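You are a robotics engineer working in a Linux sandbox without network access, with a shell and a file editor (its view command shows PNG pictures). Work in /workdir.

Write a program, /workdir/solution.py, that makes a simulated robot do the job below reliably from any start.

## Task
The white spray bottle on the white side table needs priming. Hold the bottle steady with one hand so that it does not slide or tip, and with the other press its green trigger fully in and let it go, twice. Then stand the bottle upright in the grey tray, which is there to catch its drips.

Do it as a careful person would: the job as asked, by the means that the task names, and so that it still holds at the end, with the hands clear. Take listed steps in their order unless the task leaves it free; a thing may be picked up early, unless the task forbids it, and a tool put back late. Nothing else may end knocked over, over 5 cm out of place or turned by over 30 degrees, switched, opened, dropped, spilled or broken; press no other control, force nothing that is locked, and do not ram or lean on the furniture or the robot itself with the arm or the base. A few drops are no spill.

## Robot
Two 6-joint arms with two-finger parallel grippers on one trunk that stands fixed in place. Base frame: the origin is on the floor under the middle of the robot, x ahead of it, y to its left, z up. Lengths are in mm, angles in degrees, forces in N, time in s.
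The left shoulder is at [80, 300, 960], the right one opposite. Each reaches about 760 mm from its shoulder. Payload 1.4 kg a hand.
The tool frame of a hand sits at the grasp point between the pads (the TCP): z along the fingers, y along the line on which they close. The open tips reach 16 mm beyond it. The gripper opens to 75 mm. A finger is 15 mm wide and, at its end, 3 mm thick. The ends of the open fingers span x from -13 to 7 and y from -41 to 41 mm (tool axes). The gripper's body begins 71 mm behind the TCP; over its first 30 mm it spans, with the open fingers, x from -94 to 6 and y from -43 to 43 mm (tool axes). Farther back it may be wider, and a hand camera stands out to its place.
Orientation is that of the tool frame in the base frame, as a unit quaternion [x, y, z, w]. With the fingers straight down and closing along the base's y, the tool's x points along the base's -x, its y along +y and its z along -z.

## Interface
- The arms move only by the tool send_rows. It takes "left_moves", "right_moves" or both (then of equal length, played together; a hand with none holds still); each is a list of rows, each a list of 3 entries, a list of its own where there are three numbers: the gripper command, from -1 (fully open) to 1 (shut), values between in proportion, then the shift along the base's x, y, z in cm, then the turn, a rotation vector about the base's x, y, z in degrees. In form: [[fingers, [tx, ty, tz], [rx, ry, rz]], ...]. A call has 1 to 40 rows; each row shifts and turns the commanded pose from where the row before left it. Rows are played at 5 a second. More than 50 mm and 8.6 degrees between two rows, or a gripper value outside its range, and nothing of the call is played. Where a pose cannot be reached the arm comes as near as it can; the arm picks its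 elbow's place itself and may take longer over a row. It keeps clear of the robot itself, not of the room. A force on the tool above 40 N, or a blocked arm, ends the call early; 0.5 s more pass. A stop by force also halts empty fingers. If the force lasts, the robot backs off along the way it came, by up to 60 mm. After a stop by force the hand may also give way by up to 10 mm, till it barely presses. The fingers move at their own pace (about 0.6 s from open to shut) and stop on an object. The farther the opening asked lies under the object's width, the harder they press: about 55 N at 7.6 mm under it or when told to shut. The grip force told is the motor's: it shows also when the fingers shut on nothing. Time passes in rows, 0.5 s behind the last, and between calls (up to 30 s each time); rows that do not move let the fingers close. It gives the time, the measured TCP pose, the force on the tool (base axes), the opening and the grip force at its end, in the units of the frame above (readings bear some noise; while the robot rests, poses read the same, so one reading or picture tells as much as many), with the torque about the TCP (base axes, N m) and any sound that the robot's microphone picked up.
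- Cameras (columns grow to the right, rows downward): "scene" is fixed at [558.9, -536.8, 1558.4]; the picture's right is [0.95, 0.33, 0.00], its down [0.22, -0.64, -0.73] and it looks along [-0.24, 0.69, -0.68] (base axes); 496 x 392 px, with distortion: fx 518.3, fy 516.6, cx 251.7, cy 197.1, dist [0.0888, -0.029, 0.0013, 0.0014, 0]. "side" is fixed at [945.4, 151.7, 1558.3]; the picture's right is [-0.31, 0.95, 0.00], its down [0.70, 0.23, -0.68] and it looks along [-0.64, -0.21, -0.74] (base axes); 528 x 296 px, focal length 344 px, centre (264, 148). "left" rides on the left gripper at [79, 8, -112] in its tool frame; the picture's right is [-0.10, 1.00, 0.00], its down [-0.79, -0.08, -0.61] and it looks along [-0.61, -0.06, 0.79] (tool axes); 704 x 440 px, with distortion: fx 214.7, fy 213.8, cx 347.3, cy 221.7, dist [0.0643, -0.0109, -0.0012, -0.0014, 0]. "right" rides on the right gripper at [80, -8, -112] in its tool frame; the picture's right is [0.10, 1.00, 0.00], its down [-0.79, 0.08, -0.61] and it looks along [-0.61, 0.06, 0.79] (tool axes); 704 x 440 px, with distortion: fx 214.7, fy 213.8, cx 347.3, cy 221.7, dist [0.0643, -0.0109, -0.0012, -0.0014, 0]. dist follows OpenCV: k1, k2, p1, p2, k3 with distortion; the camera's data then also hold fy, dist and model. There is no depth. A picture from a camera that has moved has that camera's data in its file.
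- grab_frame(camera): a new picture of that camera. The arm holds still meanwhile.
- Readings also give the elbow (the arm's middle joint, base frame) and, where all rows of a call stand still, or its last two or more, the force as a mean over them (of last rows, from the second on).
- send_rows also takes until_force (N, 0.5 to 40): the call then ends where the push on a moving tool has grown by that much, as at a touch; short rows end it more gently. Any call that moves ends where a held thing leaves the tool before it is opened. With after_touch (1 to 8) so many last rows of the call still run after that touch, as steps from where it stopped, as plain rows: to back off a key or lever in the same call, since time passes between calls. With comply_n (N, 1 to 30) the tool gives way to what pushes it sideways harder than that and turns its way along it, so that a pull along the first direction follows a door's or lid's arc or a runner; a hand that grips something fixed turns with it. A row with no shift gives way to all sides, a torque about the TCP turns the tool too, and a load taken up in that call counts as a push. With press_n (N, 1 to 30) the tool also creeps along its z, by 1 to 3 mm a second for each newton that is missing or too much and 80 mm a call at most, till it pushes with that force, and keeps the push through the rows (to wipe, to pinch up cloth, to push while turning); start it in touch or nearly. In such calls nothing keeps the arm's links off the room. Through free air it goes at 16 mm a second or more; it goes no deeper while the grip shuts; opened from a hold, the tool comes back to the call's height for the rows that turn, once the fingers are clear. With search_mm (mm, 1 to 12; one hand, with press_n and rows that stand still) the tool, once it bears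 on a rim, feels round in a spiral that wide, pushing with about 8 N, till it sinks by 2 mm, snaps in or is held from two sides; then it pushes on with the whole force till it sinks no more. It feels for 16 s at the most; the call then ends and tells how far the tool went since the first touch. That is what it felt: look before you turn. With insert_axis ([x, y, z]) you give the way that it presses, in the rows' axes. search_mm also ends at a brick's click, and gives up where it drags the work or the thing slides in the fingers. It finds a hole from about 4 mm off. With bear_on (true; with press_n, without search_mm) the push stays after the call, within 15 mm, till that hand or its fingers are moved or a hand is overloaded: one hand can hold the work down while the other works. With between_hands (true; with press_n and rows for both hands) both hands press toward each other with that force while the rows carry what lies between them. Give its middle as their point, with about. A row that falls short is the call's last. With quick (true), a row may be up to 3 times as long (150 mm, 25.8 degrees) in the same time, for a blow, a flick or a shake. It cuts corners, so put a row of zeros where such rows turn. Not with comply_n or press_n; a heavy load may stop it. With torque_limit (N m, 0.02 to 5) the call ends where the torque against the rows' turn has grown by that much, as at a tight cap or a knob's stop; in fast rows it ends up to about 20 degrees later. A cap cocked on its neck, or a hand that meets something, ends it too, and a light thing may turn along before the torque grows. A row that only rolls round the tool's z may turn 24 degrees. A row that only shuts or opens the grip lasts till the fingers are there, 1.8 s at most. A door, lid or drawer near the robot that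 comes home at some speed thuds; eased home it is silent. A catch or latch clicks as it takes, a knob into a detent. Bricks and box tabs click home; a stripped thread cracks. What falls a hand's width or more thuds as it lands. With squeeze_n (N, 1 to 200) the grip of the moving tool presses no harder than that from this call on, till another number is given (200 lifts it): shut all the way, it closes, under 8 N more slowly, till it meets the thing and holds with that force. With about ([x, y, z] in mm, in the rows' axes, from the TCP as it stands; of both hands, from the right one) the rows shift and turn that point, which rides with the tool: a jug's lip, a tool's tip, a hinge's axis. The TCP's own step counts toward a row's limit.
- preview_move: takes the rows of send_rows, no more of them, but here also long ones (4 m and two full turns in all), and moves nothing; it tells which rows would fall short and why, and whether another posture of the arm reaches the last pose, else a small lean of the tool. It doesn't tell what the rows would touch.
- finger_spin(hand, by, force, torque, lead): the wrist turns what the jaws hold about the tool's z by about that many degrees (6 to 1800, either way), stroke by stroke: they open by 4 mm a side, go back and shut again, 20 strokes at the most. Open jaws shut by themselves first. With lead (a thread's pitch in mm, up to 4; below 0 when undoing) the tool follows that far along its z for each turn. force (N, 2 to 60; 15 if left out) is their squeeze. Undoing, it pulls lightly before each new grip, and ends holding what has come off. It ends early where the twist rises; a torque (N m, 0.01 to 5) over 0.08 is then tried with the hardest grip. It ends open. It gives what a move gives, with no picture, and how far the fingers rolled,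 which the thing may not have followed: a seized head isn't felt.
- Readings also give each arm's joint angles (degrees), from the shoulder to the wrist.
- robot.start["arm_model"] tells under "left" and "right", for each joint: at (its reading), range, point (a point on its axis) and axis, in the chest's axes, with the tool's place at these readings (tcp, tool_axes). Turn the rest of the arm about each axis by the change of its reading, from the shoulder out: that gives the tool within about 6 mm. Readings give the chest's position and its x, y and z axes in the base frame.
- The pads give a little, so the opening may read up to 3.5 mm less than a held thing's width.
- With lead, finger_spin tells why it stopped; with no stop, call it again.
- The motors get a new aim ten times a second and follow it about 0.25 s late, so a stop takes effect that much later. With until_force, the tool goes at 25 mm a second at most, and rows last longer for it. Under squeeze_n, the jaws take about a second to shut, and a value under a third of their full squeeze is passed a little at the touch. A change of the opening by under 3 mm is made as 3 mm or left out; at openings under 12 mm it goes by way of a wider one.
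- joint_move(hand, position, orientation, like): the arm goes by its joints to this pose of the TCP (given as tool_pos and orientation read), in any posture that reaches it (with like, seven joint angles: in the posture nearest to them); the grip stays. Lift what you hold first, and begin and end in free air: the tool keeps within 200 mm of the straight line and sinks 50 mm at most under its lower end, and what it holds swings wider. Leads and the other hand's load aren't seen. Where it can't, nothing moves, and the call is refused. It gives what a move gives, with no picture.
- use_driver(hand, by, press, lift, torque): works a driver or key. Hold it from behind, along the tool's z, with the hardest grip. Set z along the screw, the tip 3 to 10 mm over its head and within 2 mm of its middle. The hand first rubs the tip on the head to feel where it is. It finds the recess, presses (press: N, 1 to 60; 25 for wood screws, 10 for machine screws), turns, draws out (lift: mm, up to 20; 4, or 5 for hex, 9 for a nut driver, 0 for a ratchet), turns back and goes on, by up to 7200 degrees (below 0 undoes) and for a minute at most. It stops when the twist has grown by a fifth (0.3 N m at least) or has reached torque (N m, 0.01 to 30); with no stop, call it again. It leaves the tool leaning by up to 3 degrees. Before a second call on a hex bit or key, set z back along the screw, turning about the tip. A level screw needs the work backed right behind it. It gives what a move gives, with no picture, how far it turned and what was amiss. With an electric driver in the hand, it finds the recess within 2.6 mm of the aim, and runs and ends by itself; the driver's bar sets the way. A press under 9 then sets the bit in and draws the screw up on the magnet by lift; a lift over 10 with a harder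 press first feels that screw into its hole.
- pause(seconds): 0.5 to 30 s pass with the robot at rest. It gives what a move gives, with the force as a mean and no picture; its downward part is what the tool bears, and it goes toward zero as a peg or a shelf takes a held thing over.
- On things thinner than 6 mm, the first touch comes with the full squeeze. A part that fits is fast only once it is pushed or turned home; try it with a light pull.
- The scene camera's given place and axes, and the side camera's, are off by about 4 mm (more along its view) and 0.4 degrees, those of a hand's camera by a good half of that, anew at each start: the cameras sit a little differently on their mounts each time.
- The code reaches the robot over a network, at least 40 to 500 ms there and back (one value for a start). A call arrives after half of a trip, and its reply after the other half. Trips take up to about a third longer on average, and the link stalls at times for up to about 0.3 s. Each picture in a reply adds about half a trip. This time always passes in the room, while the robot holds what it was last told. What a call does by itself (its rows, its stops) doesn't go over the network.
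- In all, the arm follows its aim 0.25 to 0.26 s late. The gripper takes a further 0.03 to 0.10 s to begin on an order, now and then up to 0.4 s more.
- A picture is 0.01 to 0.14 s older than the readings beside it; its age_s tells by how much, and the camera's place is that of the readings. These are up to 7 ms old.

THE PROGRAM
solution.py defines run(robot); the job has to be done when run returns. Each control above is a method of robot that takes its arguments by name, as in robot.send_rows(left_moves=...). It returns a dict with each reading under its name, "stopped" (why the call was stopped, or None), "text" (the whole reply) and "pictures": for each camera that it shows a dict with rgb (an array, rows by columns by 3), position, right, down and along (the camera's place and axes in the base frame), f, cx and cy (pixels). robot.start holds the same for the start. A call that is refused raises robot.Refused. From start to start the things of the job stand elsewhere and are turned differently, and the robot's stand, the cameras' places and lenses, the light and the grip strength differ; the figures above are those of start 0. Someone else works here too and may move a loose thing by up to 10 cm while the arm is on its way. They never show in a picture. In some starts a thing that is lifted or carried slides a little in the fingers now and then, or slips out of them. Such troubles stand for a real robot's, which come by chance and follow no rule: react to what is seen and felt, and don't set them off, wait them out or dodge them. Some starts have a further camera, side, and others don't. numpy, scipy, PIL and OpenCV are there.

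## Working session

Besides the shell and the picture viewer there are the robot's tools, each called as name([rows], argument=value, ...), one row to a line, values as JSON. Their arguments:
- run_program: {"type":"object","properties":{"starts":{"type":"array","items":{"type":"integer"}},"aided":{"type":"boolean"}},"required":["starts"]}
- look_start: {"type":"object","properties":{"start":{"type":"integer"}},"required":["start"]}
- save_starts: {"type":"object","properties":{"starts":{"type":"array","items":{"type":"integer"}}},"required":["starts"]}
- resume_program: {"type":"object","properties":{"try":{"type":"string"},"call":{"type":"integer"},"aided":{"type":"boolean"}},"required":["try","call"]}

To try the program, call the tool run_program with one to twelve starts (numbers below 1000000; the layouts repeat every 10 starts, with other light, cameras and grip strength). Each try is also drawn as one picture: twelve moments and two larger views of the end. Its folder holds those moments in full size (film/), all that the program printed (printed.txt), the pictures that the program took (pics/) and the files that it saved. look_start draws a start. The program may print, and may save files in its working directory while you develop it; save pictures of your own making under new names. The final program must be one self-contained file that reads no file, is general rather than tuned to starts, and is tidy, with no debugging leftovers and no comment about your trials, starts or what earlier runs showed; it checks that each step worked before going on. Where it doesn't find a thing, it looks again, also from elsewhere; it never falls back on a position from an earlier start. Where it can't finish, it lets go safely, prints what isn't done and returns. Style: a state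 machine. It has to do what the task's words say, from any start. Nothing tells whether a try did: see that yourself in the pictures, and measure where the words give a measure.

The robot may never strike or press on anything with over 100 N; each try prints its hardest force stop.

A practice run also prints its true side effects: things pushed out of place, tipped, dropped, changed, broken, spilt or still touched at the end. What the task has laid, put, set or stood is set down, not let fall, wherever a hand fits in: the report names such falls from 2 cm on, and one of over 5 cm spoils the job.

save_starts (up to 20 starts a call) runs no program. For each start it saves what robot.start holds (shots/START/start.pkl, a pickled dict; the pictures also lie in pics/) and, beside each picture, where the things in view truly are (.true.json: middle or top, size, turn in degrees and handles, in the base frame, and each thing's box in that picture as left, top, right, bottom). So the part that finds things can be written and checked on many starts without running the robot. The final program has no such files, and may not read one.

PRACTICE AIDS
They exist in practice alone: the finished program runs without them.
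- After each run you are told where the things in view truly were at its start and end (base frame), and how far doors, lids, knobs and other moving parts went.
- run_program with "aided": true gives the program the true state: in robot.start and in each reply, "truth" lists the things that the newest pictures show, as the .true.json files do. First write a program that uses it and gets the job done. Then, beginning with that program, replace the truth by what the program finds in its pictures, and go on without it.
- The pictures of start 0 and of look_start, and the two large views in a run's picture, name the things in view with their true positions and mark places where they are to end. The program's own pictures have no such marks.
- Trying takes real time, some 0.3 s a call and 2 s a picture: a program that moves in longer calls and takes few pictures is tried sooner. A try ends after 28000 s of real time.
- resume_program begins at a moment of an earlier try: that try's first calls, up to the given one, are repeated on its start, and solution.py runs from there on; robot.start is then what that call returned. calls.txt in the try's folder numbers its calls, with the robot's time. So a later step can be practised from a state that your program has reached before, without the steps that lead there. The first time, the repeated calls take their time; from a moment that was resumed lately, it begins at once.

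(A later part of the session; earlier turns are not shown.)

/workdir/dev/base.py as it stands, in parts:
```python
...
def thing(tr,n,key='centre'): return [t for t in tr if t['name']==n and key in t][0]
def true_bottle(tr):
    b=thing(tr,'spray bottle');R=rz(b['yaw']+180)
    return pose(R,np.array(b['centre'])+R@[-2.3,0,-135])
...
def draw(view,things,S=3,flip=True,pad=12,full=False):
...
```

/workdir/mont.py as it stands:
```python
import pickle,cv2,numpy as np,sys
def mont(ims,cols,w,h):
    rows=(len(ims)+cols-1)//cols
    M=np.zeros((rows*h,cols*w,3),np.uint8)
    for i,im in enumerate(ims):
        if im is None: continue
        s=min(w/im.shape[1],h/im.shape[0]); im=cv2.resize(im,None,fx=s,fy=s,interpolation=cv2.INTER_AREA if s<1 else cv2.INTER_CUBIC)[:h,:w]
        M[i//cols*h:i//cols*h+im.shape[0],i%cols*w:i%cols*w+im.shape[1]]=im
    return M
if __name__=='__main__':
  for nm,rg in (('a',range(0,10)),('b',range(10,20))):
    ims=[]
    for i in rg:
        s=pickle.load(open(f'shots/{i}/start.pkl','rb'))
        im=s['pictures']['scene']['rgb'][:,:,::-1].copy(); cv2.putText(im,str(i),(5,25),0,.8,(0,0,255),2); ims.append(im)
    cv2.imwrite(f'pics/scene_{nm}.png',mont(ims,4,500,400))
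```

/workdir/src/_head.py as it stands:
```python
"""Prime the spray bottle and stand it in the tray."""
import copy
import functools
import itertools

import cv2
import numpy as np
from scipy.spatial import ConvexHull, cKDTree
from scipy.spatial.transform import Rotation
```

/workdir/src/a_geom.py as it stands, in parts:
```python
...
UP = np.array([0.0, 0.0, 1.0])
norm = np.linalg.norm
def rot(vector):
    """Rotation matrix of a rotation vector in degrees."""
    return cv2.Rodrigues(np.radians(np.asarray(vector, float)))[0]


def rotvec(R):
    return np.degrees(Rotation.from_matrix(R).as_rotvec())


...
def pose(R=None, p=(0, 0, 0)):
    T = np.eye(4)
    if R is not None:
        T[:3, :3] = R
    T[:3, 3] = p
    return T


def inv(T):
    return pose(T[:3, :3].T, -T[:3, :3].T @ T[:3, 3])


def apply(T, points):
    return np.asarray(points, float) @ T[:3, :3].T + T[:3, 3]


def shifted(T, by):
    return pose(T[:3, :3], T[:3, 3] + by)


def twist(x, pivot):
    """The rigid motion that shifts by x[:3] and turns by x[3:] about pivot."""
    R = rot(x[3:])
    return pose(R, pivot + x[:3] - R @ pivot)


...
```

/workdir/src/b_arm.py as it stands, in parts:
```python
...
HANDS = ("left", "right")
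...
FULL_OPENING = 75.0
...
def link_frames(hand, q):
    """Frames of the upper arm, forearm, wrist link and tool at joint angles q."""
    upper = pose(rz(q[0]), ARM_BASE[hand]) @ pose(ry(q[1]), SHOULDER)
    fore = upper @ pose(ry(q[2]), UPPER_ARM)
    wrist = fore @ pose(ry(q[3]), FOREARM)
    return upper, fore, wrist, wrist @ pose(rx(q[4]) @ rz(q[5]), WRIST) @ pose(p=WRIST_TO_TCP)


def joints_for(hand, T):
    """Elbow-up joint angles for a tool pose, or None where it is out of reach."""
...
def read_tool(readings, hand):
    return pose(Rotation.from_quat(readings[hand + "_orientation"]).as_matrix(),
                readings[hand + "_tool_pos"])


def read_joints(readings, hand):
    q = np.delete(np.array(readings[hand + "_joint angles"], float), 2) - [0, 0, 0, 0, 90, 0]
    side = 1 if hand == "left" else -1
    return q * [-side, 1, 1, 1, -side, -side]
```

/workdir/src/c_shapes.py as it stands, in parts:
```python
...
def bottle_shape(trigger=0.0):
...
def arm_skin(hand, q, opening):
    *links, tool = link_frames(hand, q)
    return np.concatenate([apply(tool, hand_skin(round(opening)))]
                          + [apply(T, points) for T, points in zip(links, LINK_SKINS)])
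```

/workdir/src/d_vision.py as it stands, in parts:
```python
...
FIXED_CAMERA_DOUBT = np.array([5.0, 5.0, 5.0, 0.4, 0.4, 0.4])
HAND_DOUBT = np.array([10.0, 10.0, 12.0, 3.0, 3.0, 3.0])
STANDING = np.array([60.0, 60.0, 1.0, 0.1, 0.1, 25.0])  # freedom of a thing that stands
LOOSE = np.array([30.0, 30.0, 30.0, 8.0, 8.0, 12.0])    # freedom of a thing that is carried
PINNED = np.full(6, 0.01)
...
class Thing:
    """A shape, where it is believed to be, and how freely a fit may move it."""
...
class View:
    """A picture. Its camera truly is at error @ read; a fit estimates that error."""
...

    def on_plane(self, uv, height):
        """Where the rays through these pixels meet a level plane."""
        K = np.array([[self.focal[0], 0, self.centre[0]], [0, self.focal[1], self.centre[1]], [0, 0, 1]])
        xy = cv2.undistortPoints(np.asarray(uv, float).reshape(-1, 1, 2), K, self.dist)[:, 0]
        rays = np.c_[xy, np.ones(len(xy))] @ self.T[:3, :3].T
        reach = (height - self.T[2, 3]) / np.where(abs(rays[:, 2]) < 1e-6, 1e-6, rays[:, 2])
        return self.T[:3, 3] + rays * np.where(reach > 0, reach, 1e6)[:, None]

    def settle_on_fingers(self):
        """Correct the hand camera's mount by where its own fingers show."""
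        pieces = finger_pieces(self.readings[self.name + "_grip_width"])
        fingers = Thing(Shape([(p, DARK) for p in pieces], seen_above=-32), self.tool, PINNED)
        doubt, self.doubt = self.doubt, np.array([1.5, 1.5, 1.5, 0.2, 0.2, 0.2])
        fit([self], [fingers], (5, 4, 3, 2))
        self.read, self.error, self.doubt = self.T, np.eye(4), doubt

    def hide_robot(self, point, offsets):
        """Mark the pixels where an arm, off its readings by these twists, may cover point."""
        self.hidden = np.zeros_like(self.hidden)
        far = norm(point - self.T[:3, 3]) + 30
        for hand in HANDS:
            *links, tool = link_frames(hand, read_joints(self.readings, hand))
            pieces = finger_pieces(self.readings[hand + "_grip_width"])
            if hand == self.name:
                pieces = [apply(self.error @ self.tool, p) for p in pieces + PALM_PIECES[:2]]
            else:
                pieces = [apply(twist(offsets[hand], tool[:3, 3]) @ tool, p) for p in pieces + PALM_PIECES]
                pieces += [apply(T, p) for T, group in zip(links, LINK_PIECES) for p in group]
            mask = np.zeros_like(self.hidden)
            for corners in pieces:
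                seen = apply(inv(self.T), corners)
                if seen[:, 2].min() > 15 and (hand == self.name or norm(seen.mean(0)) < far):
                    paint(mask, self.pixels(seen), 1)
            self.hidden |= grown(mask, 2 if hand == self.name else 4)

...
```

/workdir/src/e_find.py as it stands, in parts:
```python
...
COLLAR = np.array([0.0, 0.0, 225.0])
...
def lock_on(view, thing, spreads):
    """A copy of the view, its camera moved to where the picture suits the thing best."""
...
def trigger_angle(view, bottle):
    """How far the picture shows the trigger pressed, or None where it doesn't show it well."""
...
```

View /workdir/runs/007_start0/film.png

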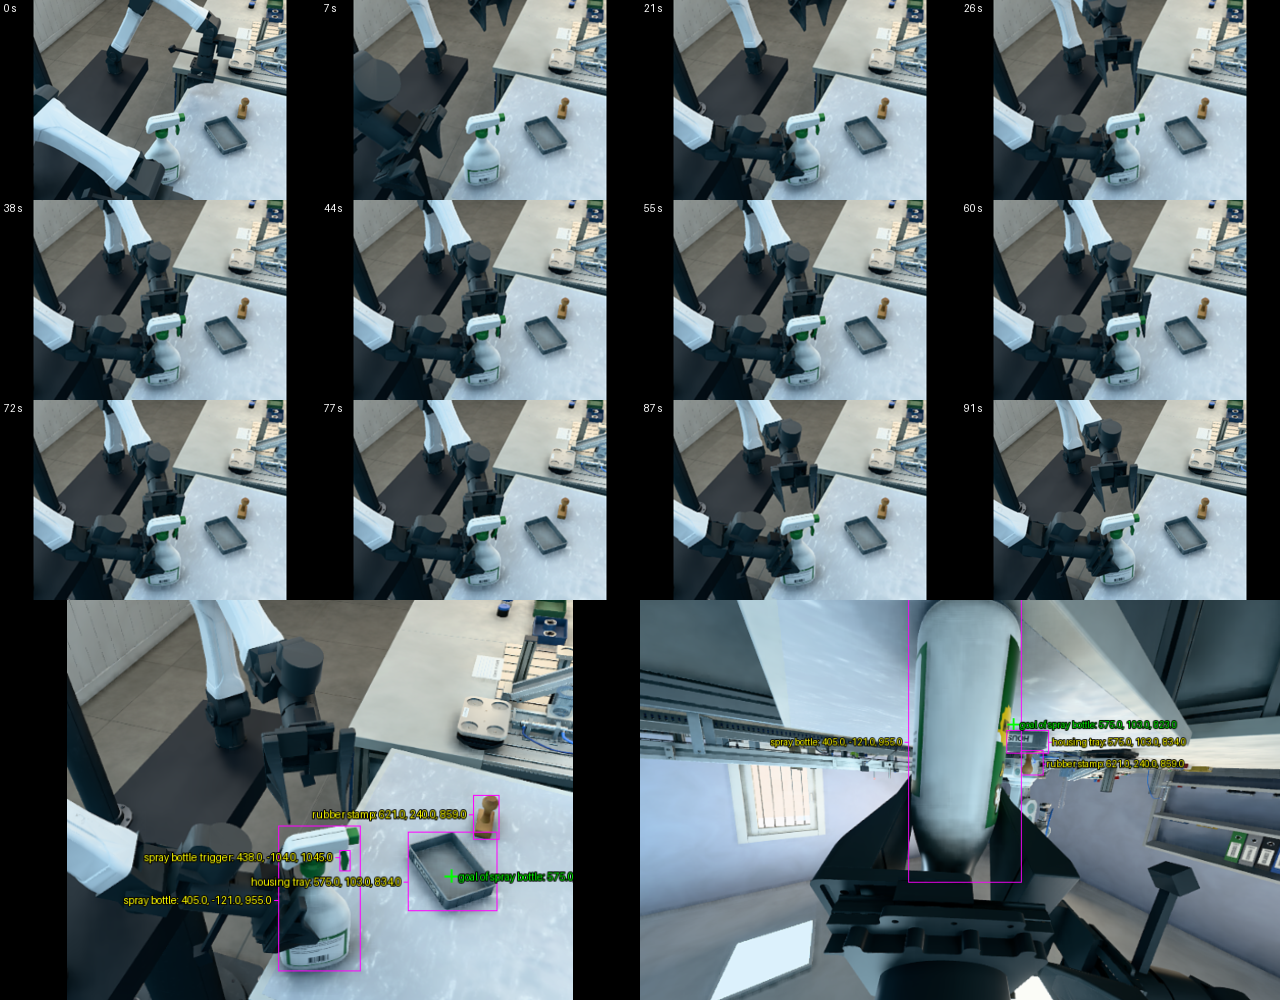

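```bash
cd /workdir && python - <<'EOF'
import re
p='src/d_vision.py';s=open(p).read()
a=s.index('    def on_plane');b=s.index('    def settle_on_fingers')
s=s[:a]+s[b:]
s=s.replace('''    def hide_robot(self, point, offsets):
        """Mark the pixels where an arm, off its readings by these twists, may cover point."""
        self.hidden = np.zeros_like(self.hidden)
''','''    def hide_robot(self, point, tools):
        """Mark the pixels where an arm, its tool at the given pose, may cover point."""
''')
s=s.replace('''            *links, tool = link_frames(hand, read_joints(self.readings, hand))
''','''            links = link_frames(hand, read_joints(self.readings, hand))[:3]
''')
s=s.replace('apply(twist(offsets[hand], tool[:3, 3]) @ tool, p)','apply(tools[hand], p)')
s=s.replace('''HAND_DOUBT = np.array([10.0, 10.0, 12.0, 3.0, 3.0, 3.0])
''','''HAND_DOUBT = np.array([10.0, 10.0, 12.0, 3.0, 3.0, 3.0])
FITTED_DOUBT = np.array([2.0, 2.0, 2.0, 0.2, 0.2, 0.2])
''')
open(p,'w').write(s)
EOF
cat > src/f_rig.py <<'EOF'
# ---------------------------------------------------------------- moving

JOINT_STIFFNESS = np.array([80.0, 80.0, 80.0, 10.0, 10.0, 10.0])  # N m / rad
BOTTLE_WEIGHT = 7.3
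BOTTLE_MASS_CENTRE = np.array([0.0, 0.0, 85.0])


class Setback(Exception):
    """A step didn't work."""


def between(A, B, mm, degrees=None):
    """Poses on the straight way from A to B, both included, at most so far apart."""
    shift, turn = B[:3, 3] - A[:3, 3], rotvec(B[:3, :3] @ A[:3, :3].T)
    count = int(max(norm(shift) / mm, norm(turn) / (degrees or min(7.0, mm / 3)))) + 1
    return [pose(rot(turn * t) @ A[:3, :3], A[:3, 3] + shift * t) for t in np.linspace(0, 1, count + 1)]


def refined(poses, mm, degrees=None):
    return poses[:1] + [T for A, B in zip(poses, poses[1:]) for T in between(A, B, mm, degrees)[1:]]


def within(A, B, mm, degrees):
    return norm(A[:3, 3] - B[:3, 3]) < mm and norm(rotvec(A[:3, :3] @ B[:3, :3].T)) < degrees


def backed(T, by):
    return T @ pose(p=(0, 0, -by))


def laden(hand, T, centre):
    """The pose to command so that the soft arm rests at T with the bottle's weight at centre (tool frame)."""
    q = joints_for(hand, T)
    if q is None or centre is None:
        return T
    heights = np.array([apply(link_frames(hand, q + 0.1 * nudge)[3], centre)[2]
                        for nudge in np.r_[np.zeros((1, 6)), np.eye(6)]])
    levers = (heights[1:] - heights[0]) / np.radians(0.1) / 1000
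    return link_frames(hand, q + np.degrees(BOTTLE_WEIGHT * levers / JOINT_STIFFNESS))[3]


class Rig:
    """The robot, with what is known of where its hands and cameras truly are."""

    def __init__(self, robot):
        self.robot, self.readings = robot, robot.start
        self.fixed_cameras = {name: np.array(picture["position"])
                              for name, picture in robot.start["pictures"].items() if name not in HANDS}
        self.camera_error = {}
        self.offset = {hand: np.eye(4) for hand in HANDS}        # the true tool in the read tool's frame
        self.command = {hand: self.read(hand) for hand in HANDS}  # as the rows have moved it
        self.opening = dict.fromkeys(HANDS, FULL_OPENING)
        self.load = dict.fromkeys(HANDS)                          # where the bottle's weight acts, if borne
        self.slack = np.eye(4)                                    # the command in the read frame before a lift

    def read(self, hand):
        return read_tool(self.readings, hand)

    def tool(self, hand):
        return self.read(hand) @ self.offset[hand]

    def width(self, hand):
        return self.readings[hand + "_grip_width"]

    def squeeze(self, hand):
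        return self.readings[hand + "_finger_force"]

    def skin(self, hand):
        q = joints_for(hand, self.tool(hand))
        return arm_skin(hand, read_joints(self.readings, hand) if q is None else q, self.width(hand))

    def send(self, hand, aims, rest=0):
        """Move the commanded pose by the steps between these poses."""
        aims = refined(aims, 45, 8)
        fingers = 1 - 2 * self.opening[hand] / FULL_OPENING
        rows = [[fingers, ((B[:3, 3] - A[:3, 3]) / 10).tolist(), rotvec(B[:3, :3] @ A[:3, :3].T).tolist()]
                for A, B in zip(aims, aims[1:])] + [[fingers, [0, 0, 0], [0, 0, 0]]] * rest
        first, last, command = aims[0], aims[-1], self.command[hand]
        self.command[hand] = pose(last[:3, :3] @ first[:3, :3].T @ command[:3, :3], (command + last - first)[:3, 3])
        for i in range(0, len(rows), 40):
            self.readings = self.robot.send_rows(**{hand + "_moves": rows[i:i + 40]})
            if self.readings["stopped"]:
                raise Setback(f"the {hand} arm stopped ({self.readings['stopped']})")

    def follow(self, hand, path):
        """Lead a hand from where it is along true poses."""
        self.send(hand, [laden(hand, T @ inv(self.offset[hand]), self.load[hand])
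                         for T in [self.tool(hand)] + path[1:]])

    def line(self, hand, T, mm=15.0):
        self.follow(hand, between(self.tool(hand), T, mm))

    def settle(self, hand, T, mm=8.0, tries=4):
        """Go straight to T, and make up for what the soft arm falls short by."""
        for _ in range(tries):
            if not within(self.tool(hand), T, 2.0, 2.0):
                self.line(hand, T, mm)

    def grip(self, hand, opening):
        self.opening[hand] = opening
        self.send(hand, [self.read(hand)], rest=5)

    def take_load(self, hand, centre):
        """Stiffen the arm against the bottle's weight, without moving it."""
        T = self.read(hand)
        self.slack, self.load[hand] = inv(T) @ self.command[hand], centre
        self.send(hand, between(T, laden(hand, T, centre), 8))

    def shed_load(self, hand):
        """Hand the bottle's weight over to what it stands on."""
        self.load[hand] = None
        self.send(hand, between(self.command[hand], shifted(self.read(hand) @ self.slack, -4 * UP), 8))

    def look(self, cameras, point):
        views = []
        for name in cameras:
            view = View(name, self.robot.grab_frame(camera=name)["pictures"][name], self.readings)
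            if name in HANDS:
                view.error = self.tool(name) @ inv(view.tool)
            elif name in self.camera_error:
                view.error, view.doubt = self.camera_error[name], FITTED_DOUBT
            view.hide_robot(point, {hand: self.tool(hand) for hand in HANDS})
            views.append(view)
        return views

    def learn(self, views):
        """Take from fitted views how far the hands and cameras are off their readings."""
        for view in views:
            if view.name in HANDS:
                self.offset[view.name] = inv(view.tool) @ view.error @ view.tool
            else:
                self.camera_error[view.name] = view.error
EOF
sed -i 's/^Z=.*/def tools(r): return {h:read_tool(r,h) for h in HANDS}/' dev/base.py
cat > dev/t2.py <<'EOF'
exec(open('/workdir/dev/base.py').read())
ims=[]
for e in pickle.load(open('runs/007_start0/log.pkl','rb')):
    if not e['tag'].startswith('w'): continue
    B=true_bottle(e['truth']);v=View(e['cam'],e['pic'],e['r']);v.error=twist(np.array([4.7,8.6,-19,1.3,2.9,-.4]),v.pivot);v.hide_robot(apply(B,COLLAR),tools(e['r']))
    th=Thing(bottle_shape(),B,PINNED);c,k=lock_on(v,th,[0,20]);a=trigger_angle(k,th)
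    print(e['tag'],thing(e['truth'],'spray bottle trigger')['now'],a,c)
    ims.append(draw(k,[Thing(bottle_shape(a or 0.),B)]))
cv2.imwrite('pics/a.png',mont(ims,5,300,400))
EOF
python dev/t2.py
```

```text
w68 -0.0 0.0 [116.2 163. ]
w64 -0.0 0.0 [103.2 143.5]
w60 3.3 2.0 [ 80.5 135.2]
w56 10.9 10.0 [ 61.8 117.2]
w52 17.5 18.0 [ 67.8 102.5]
w48 20.0 20.0 [59.8 99.5]
w44 20.0 20.0 [58.5 94.5]
w0 20.0 20.0 [56.2 95.8]
w75 -0.0 0.0 [118.5 166.8]
```

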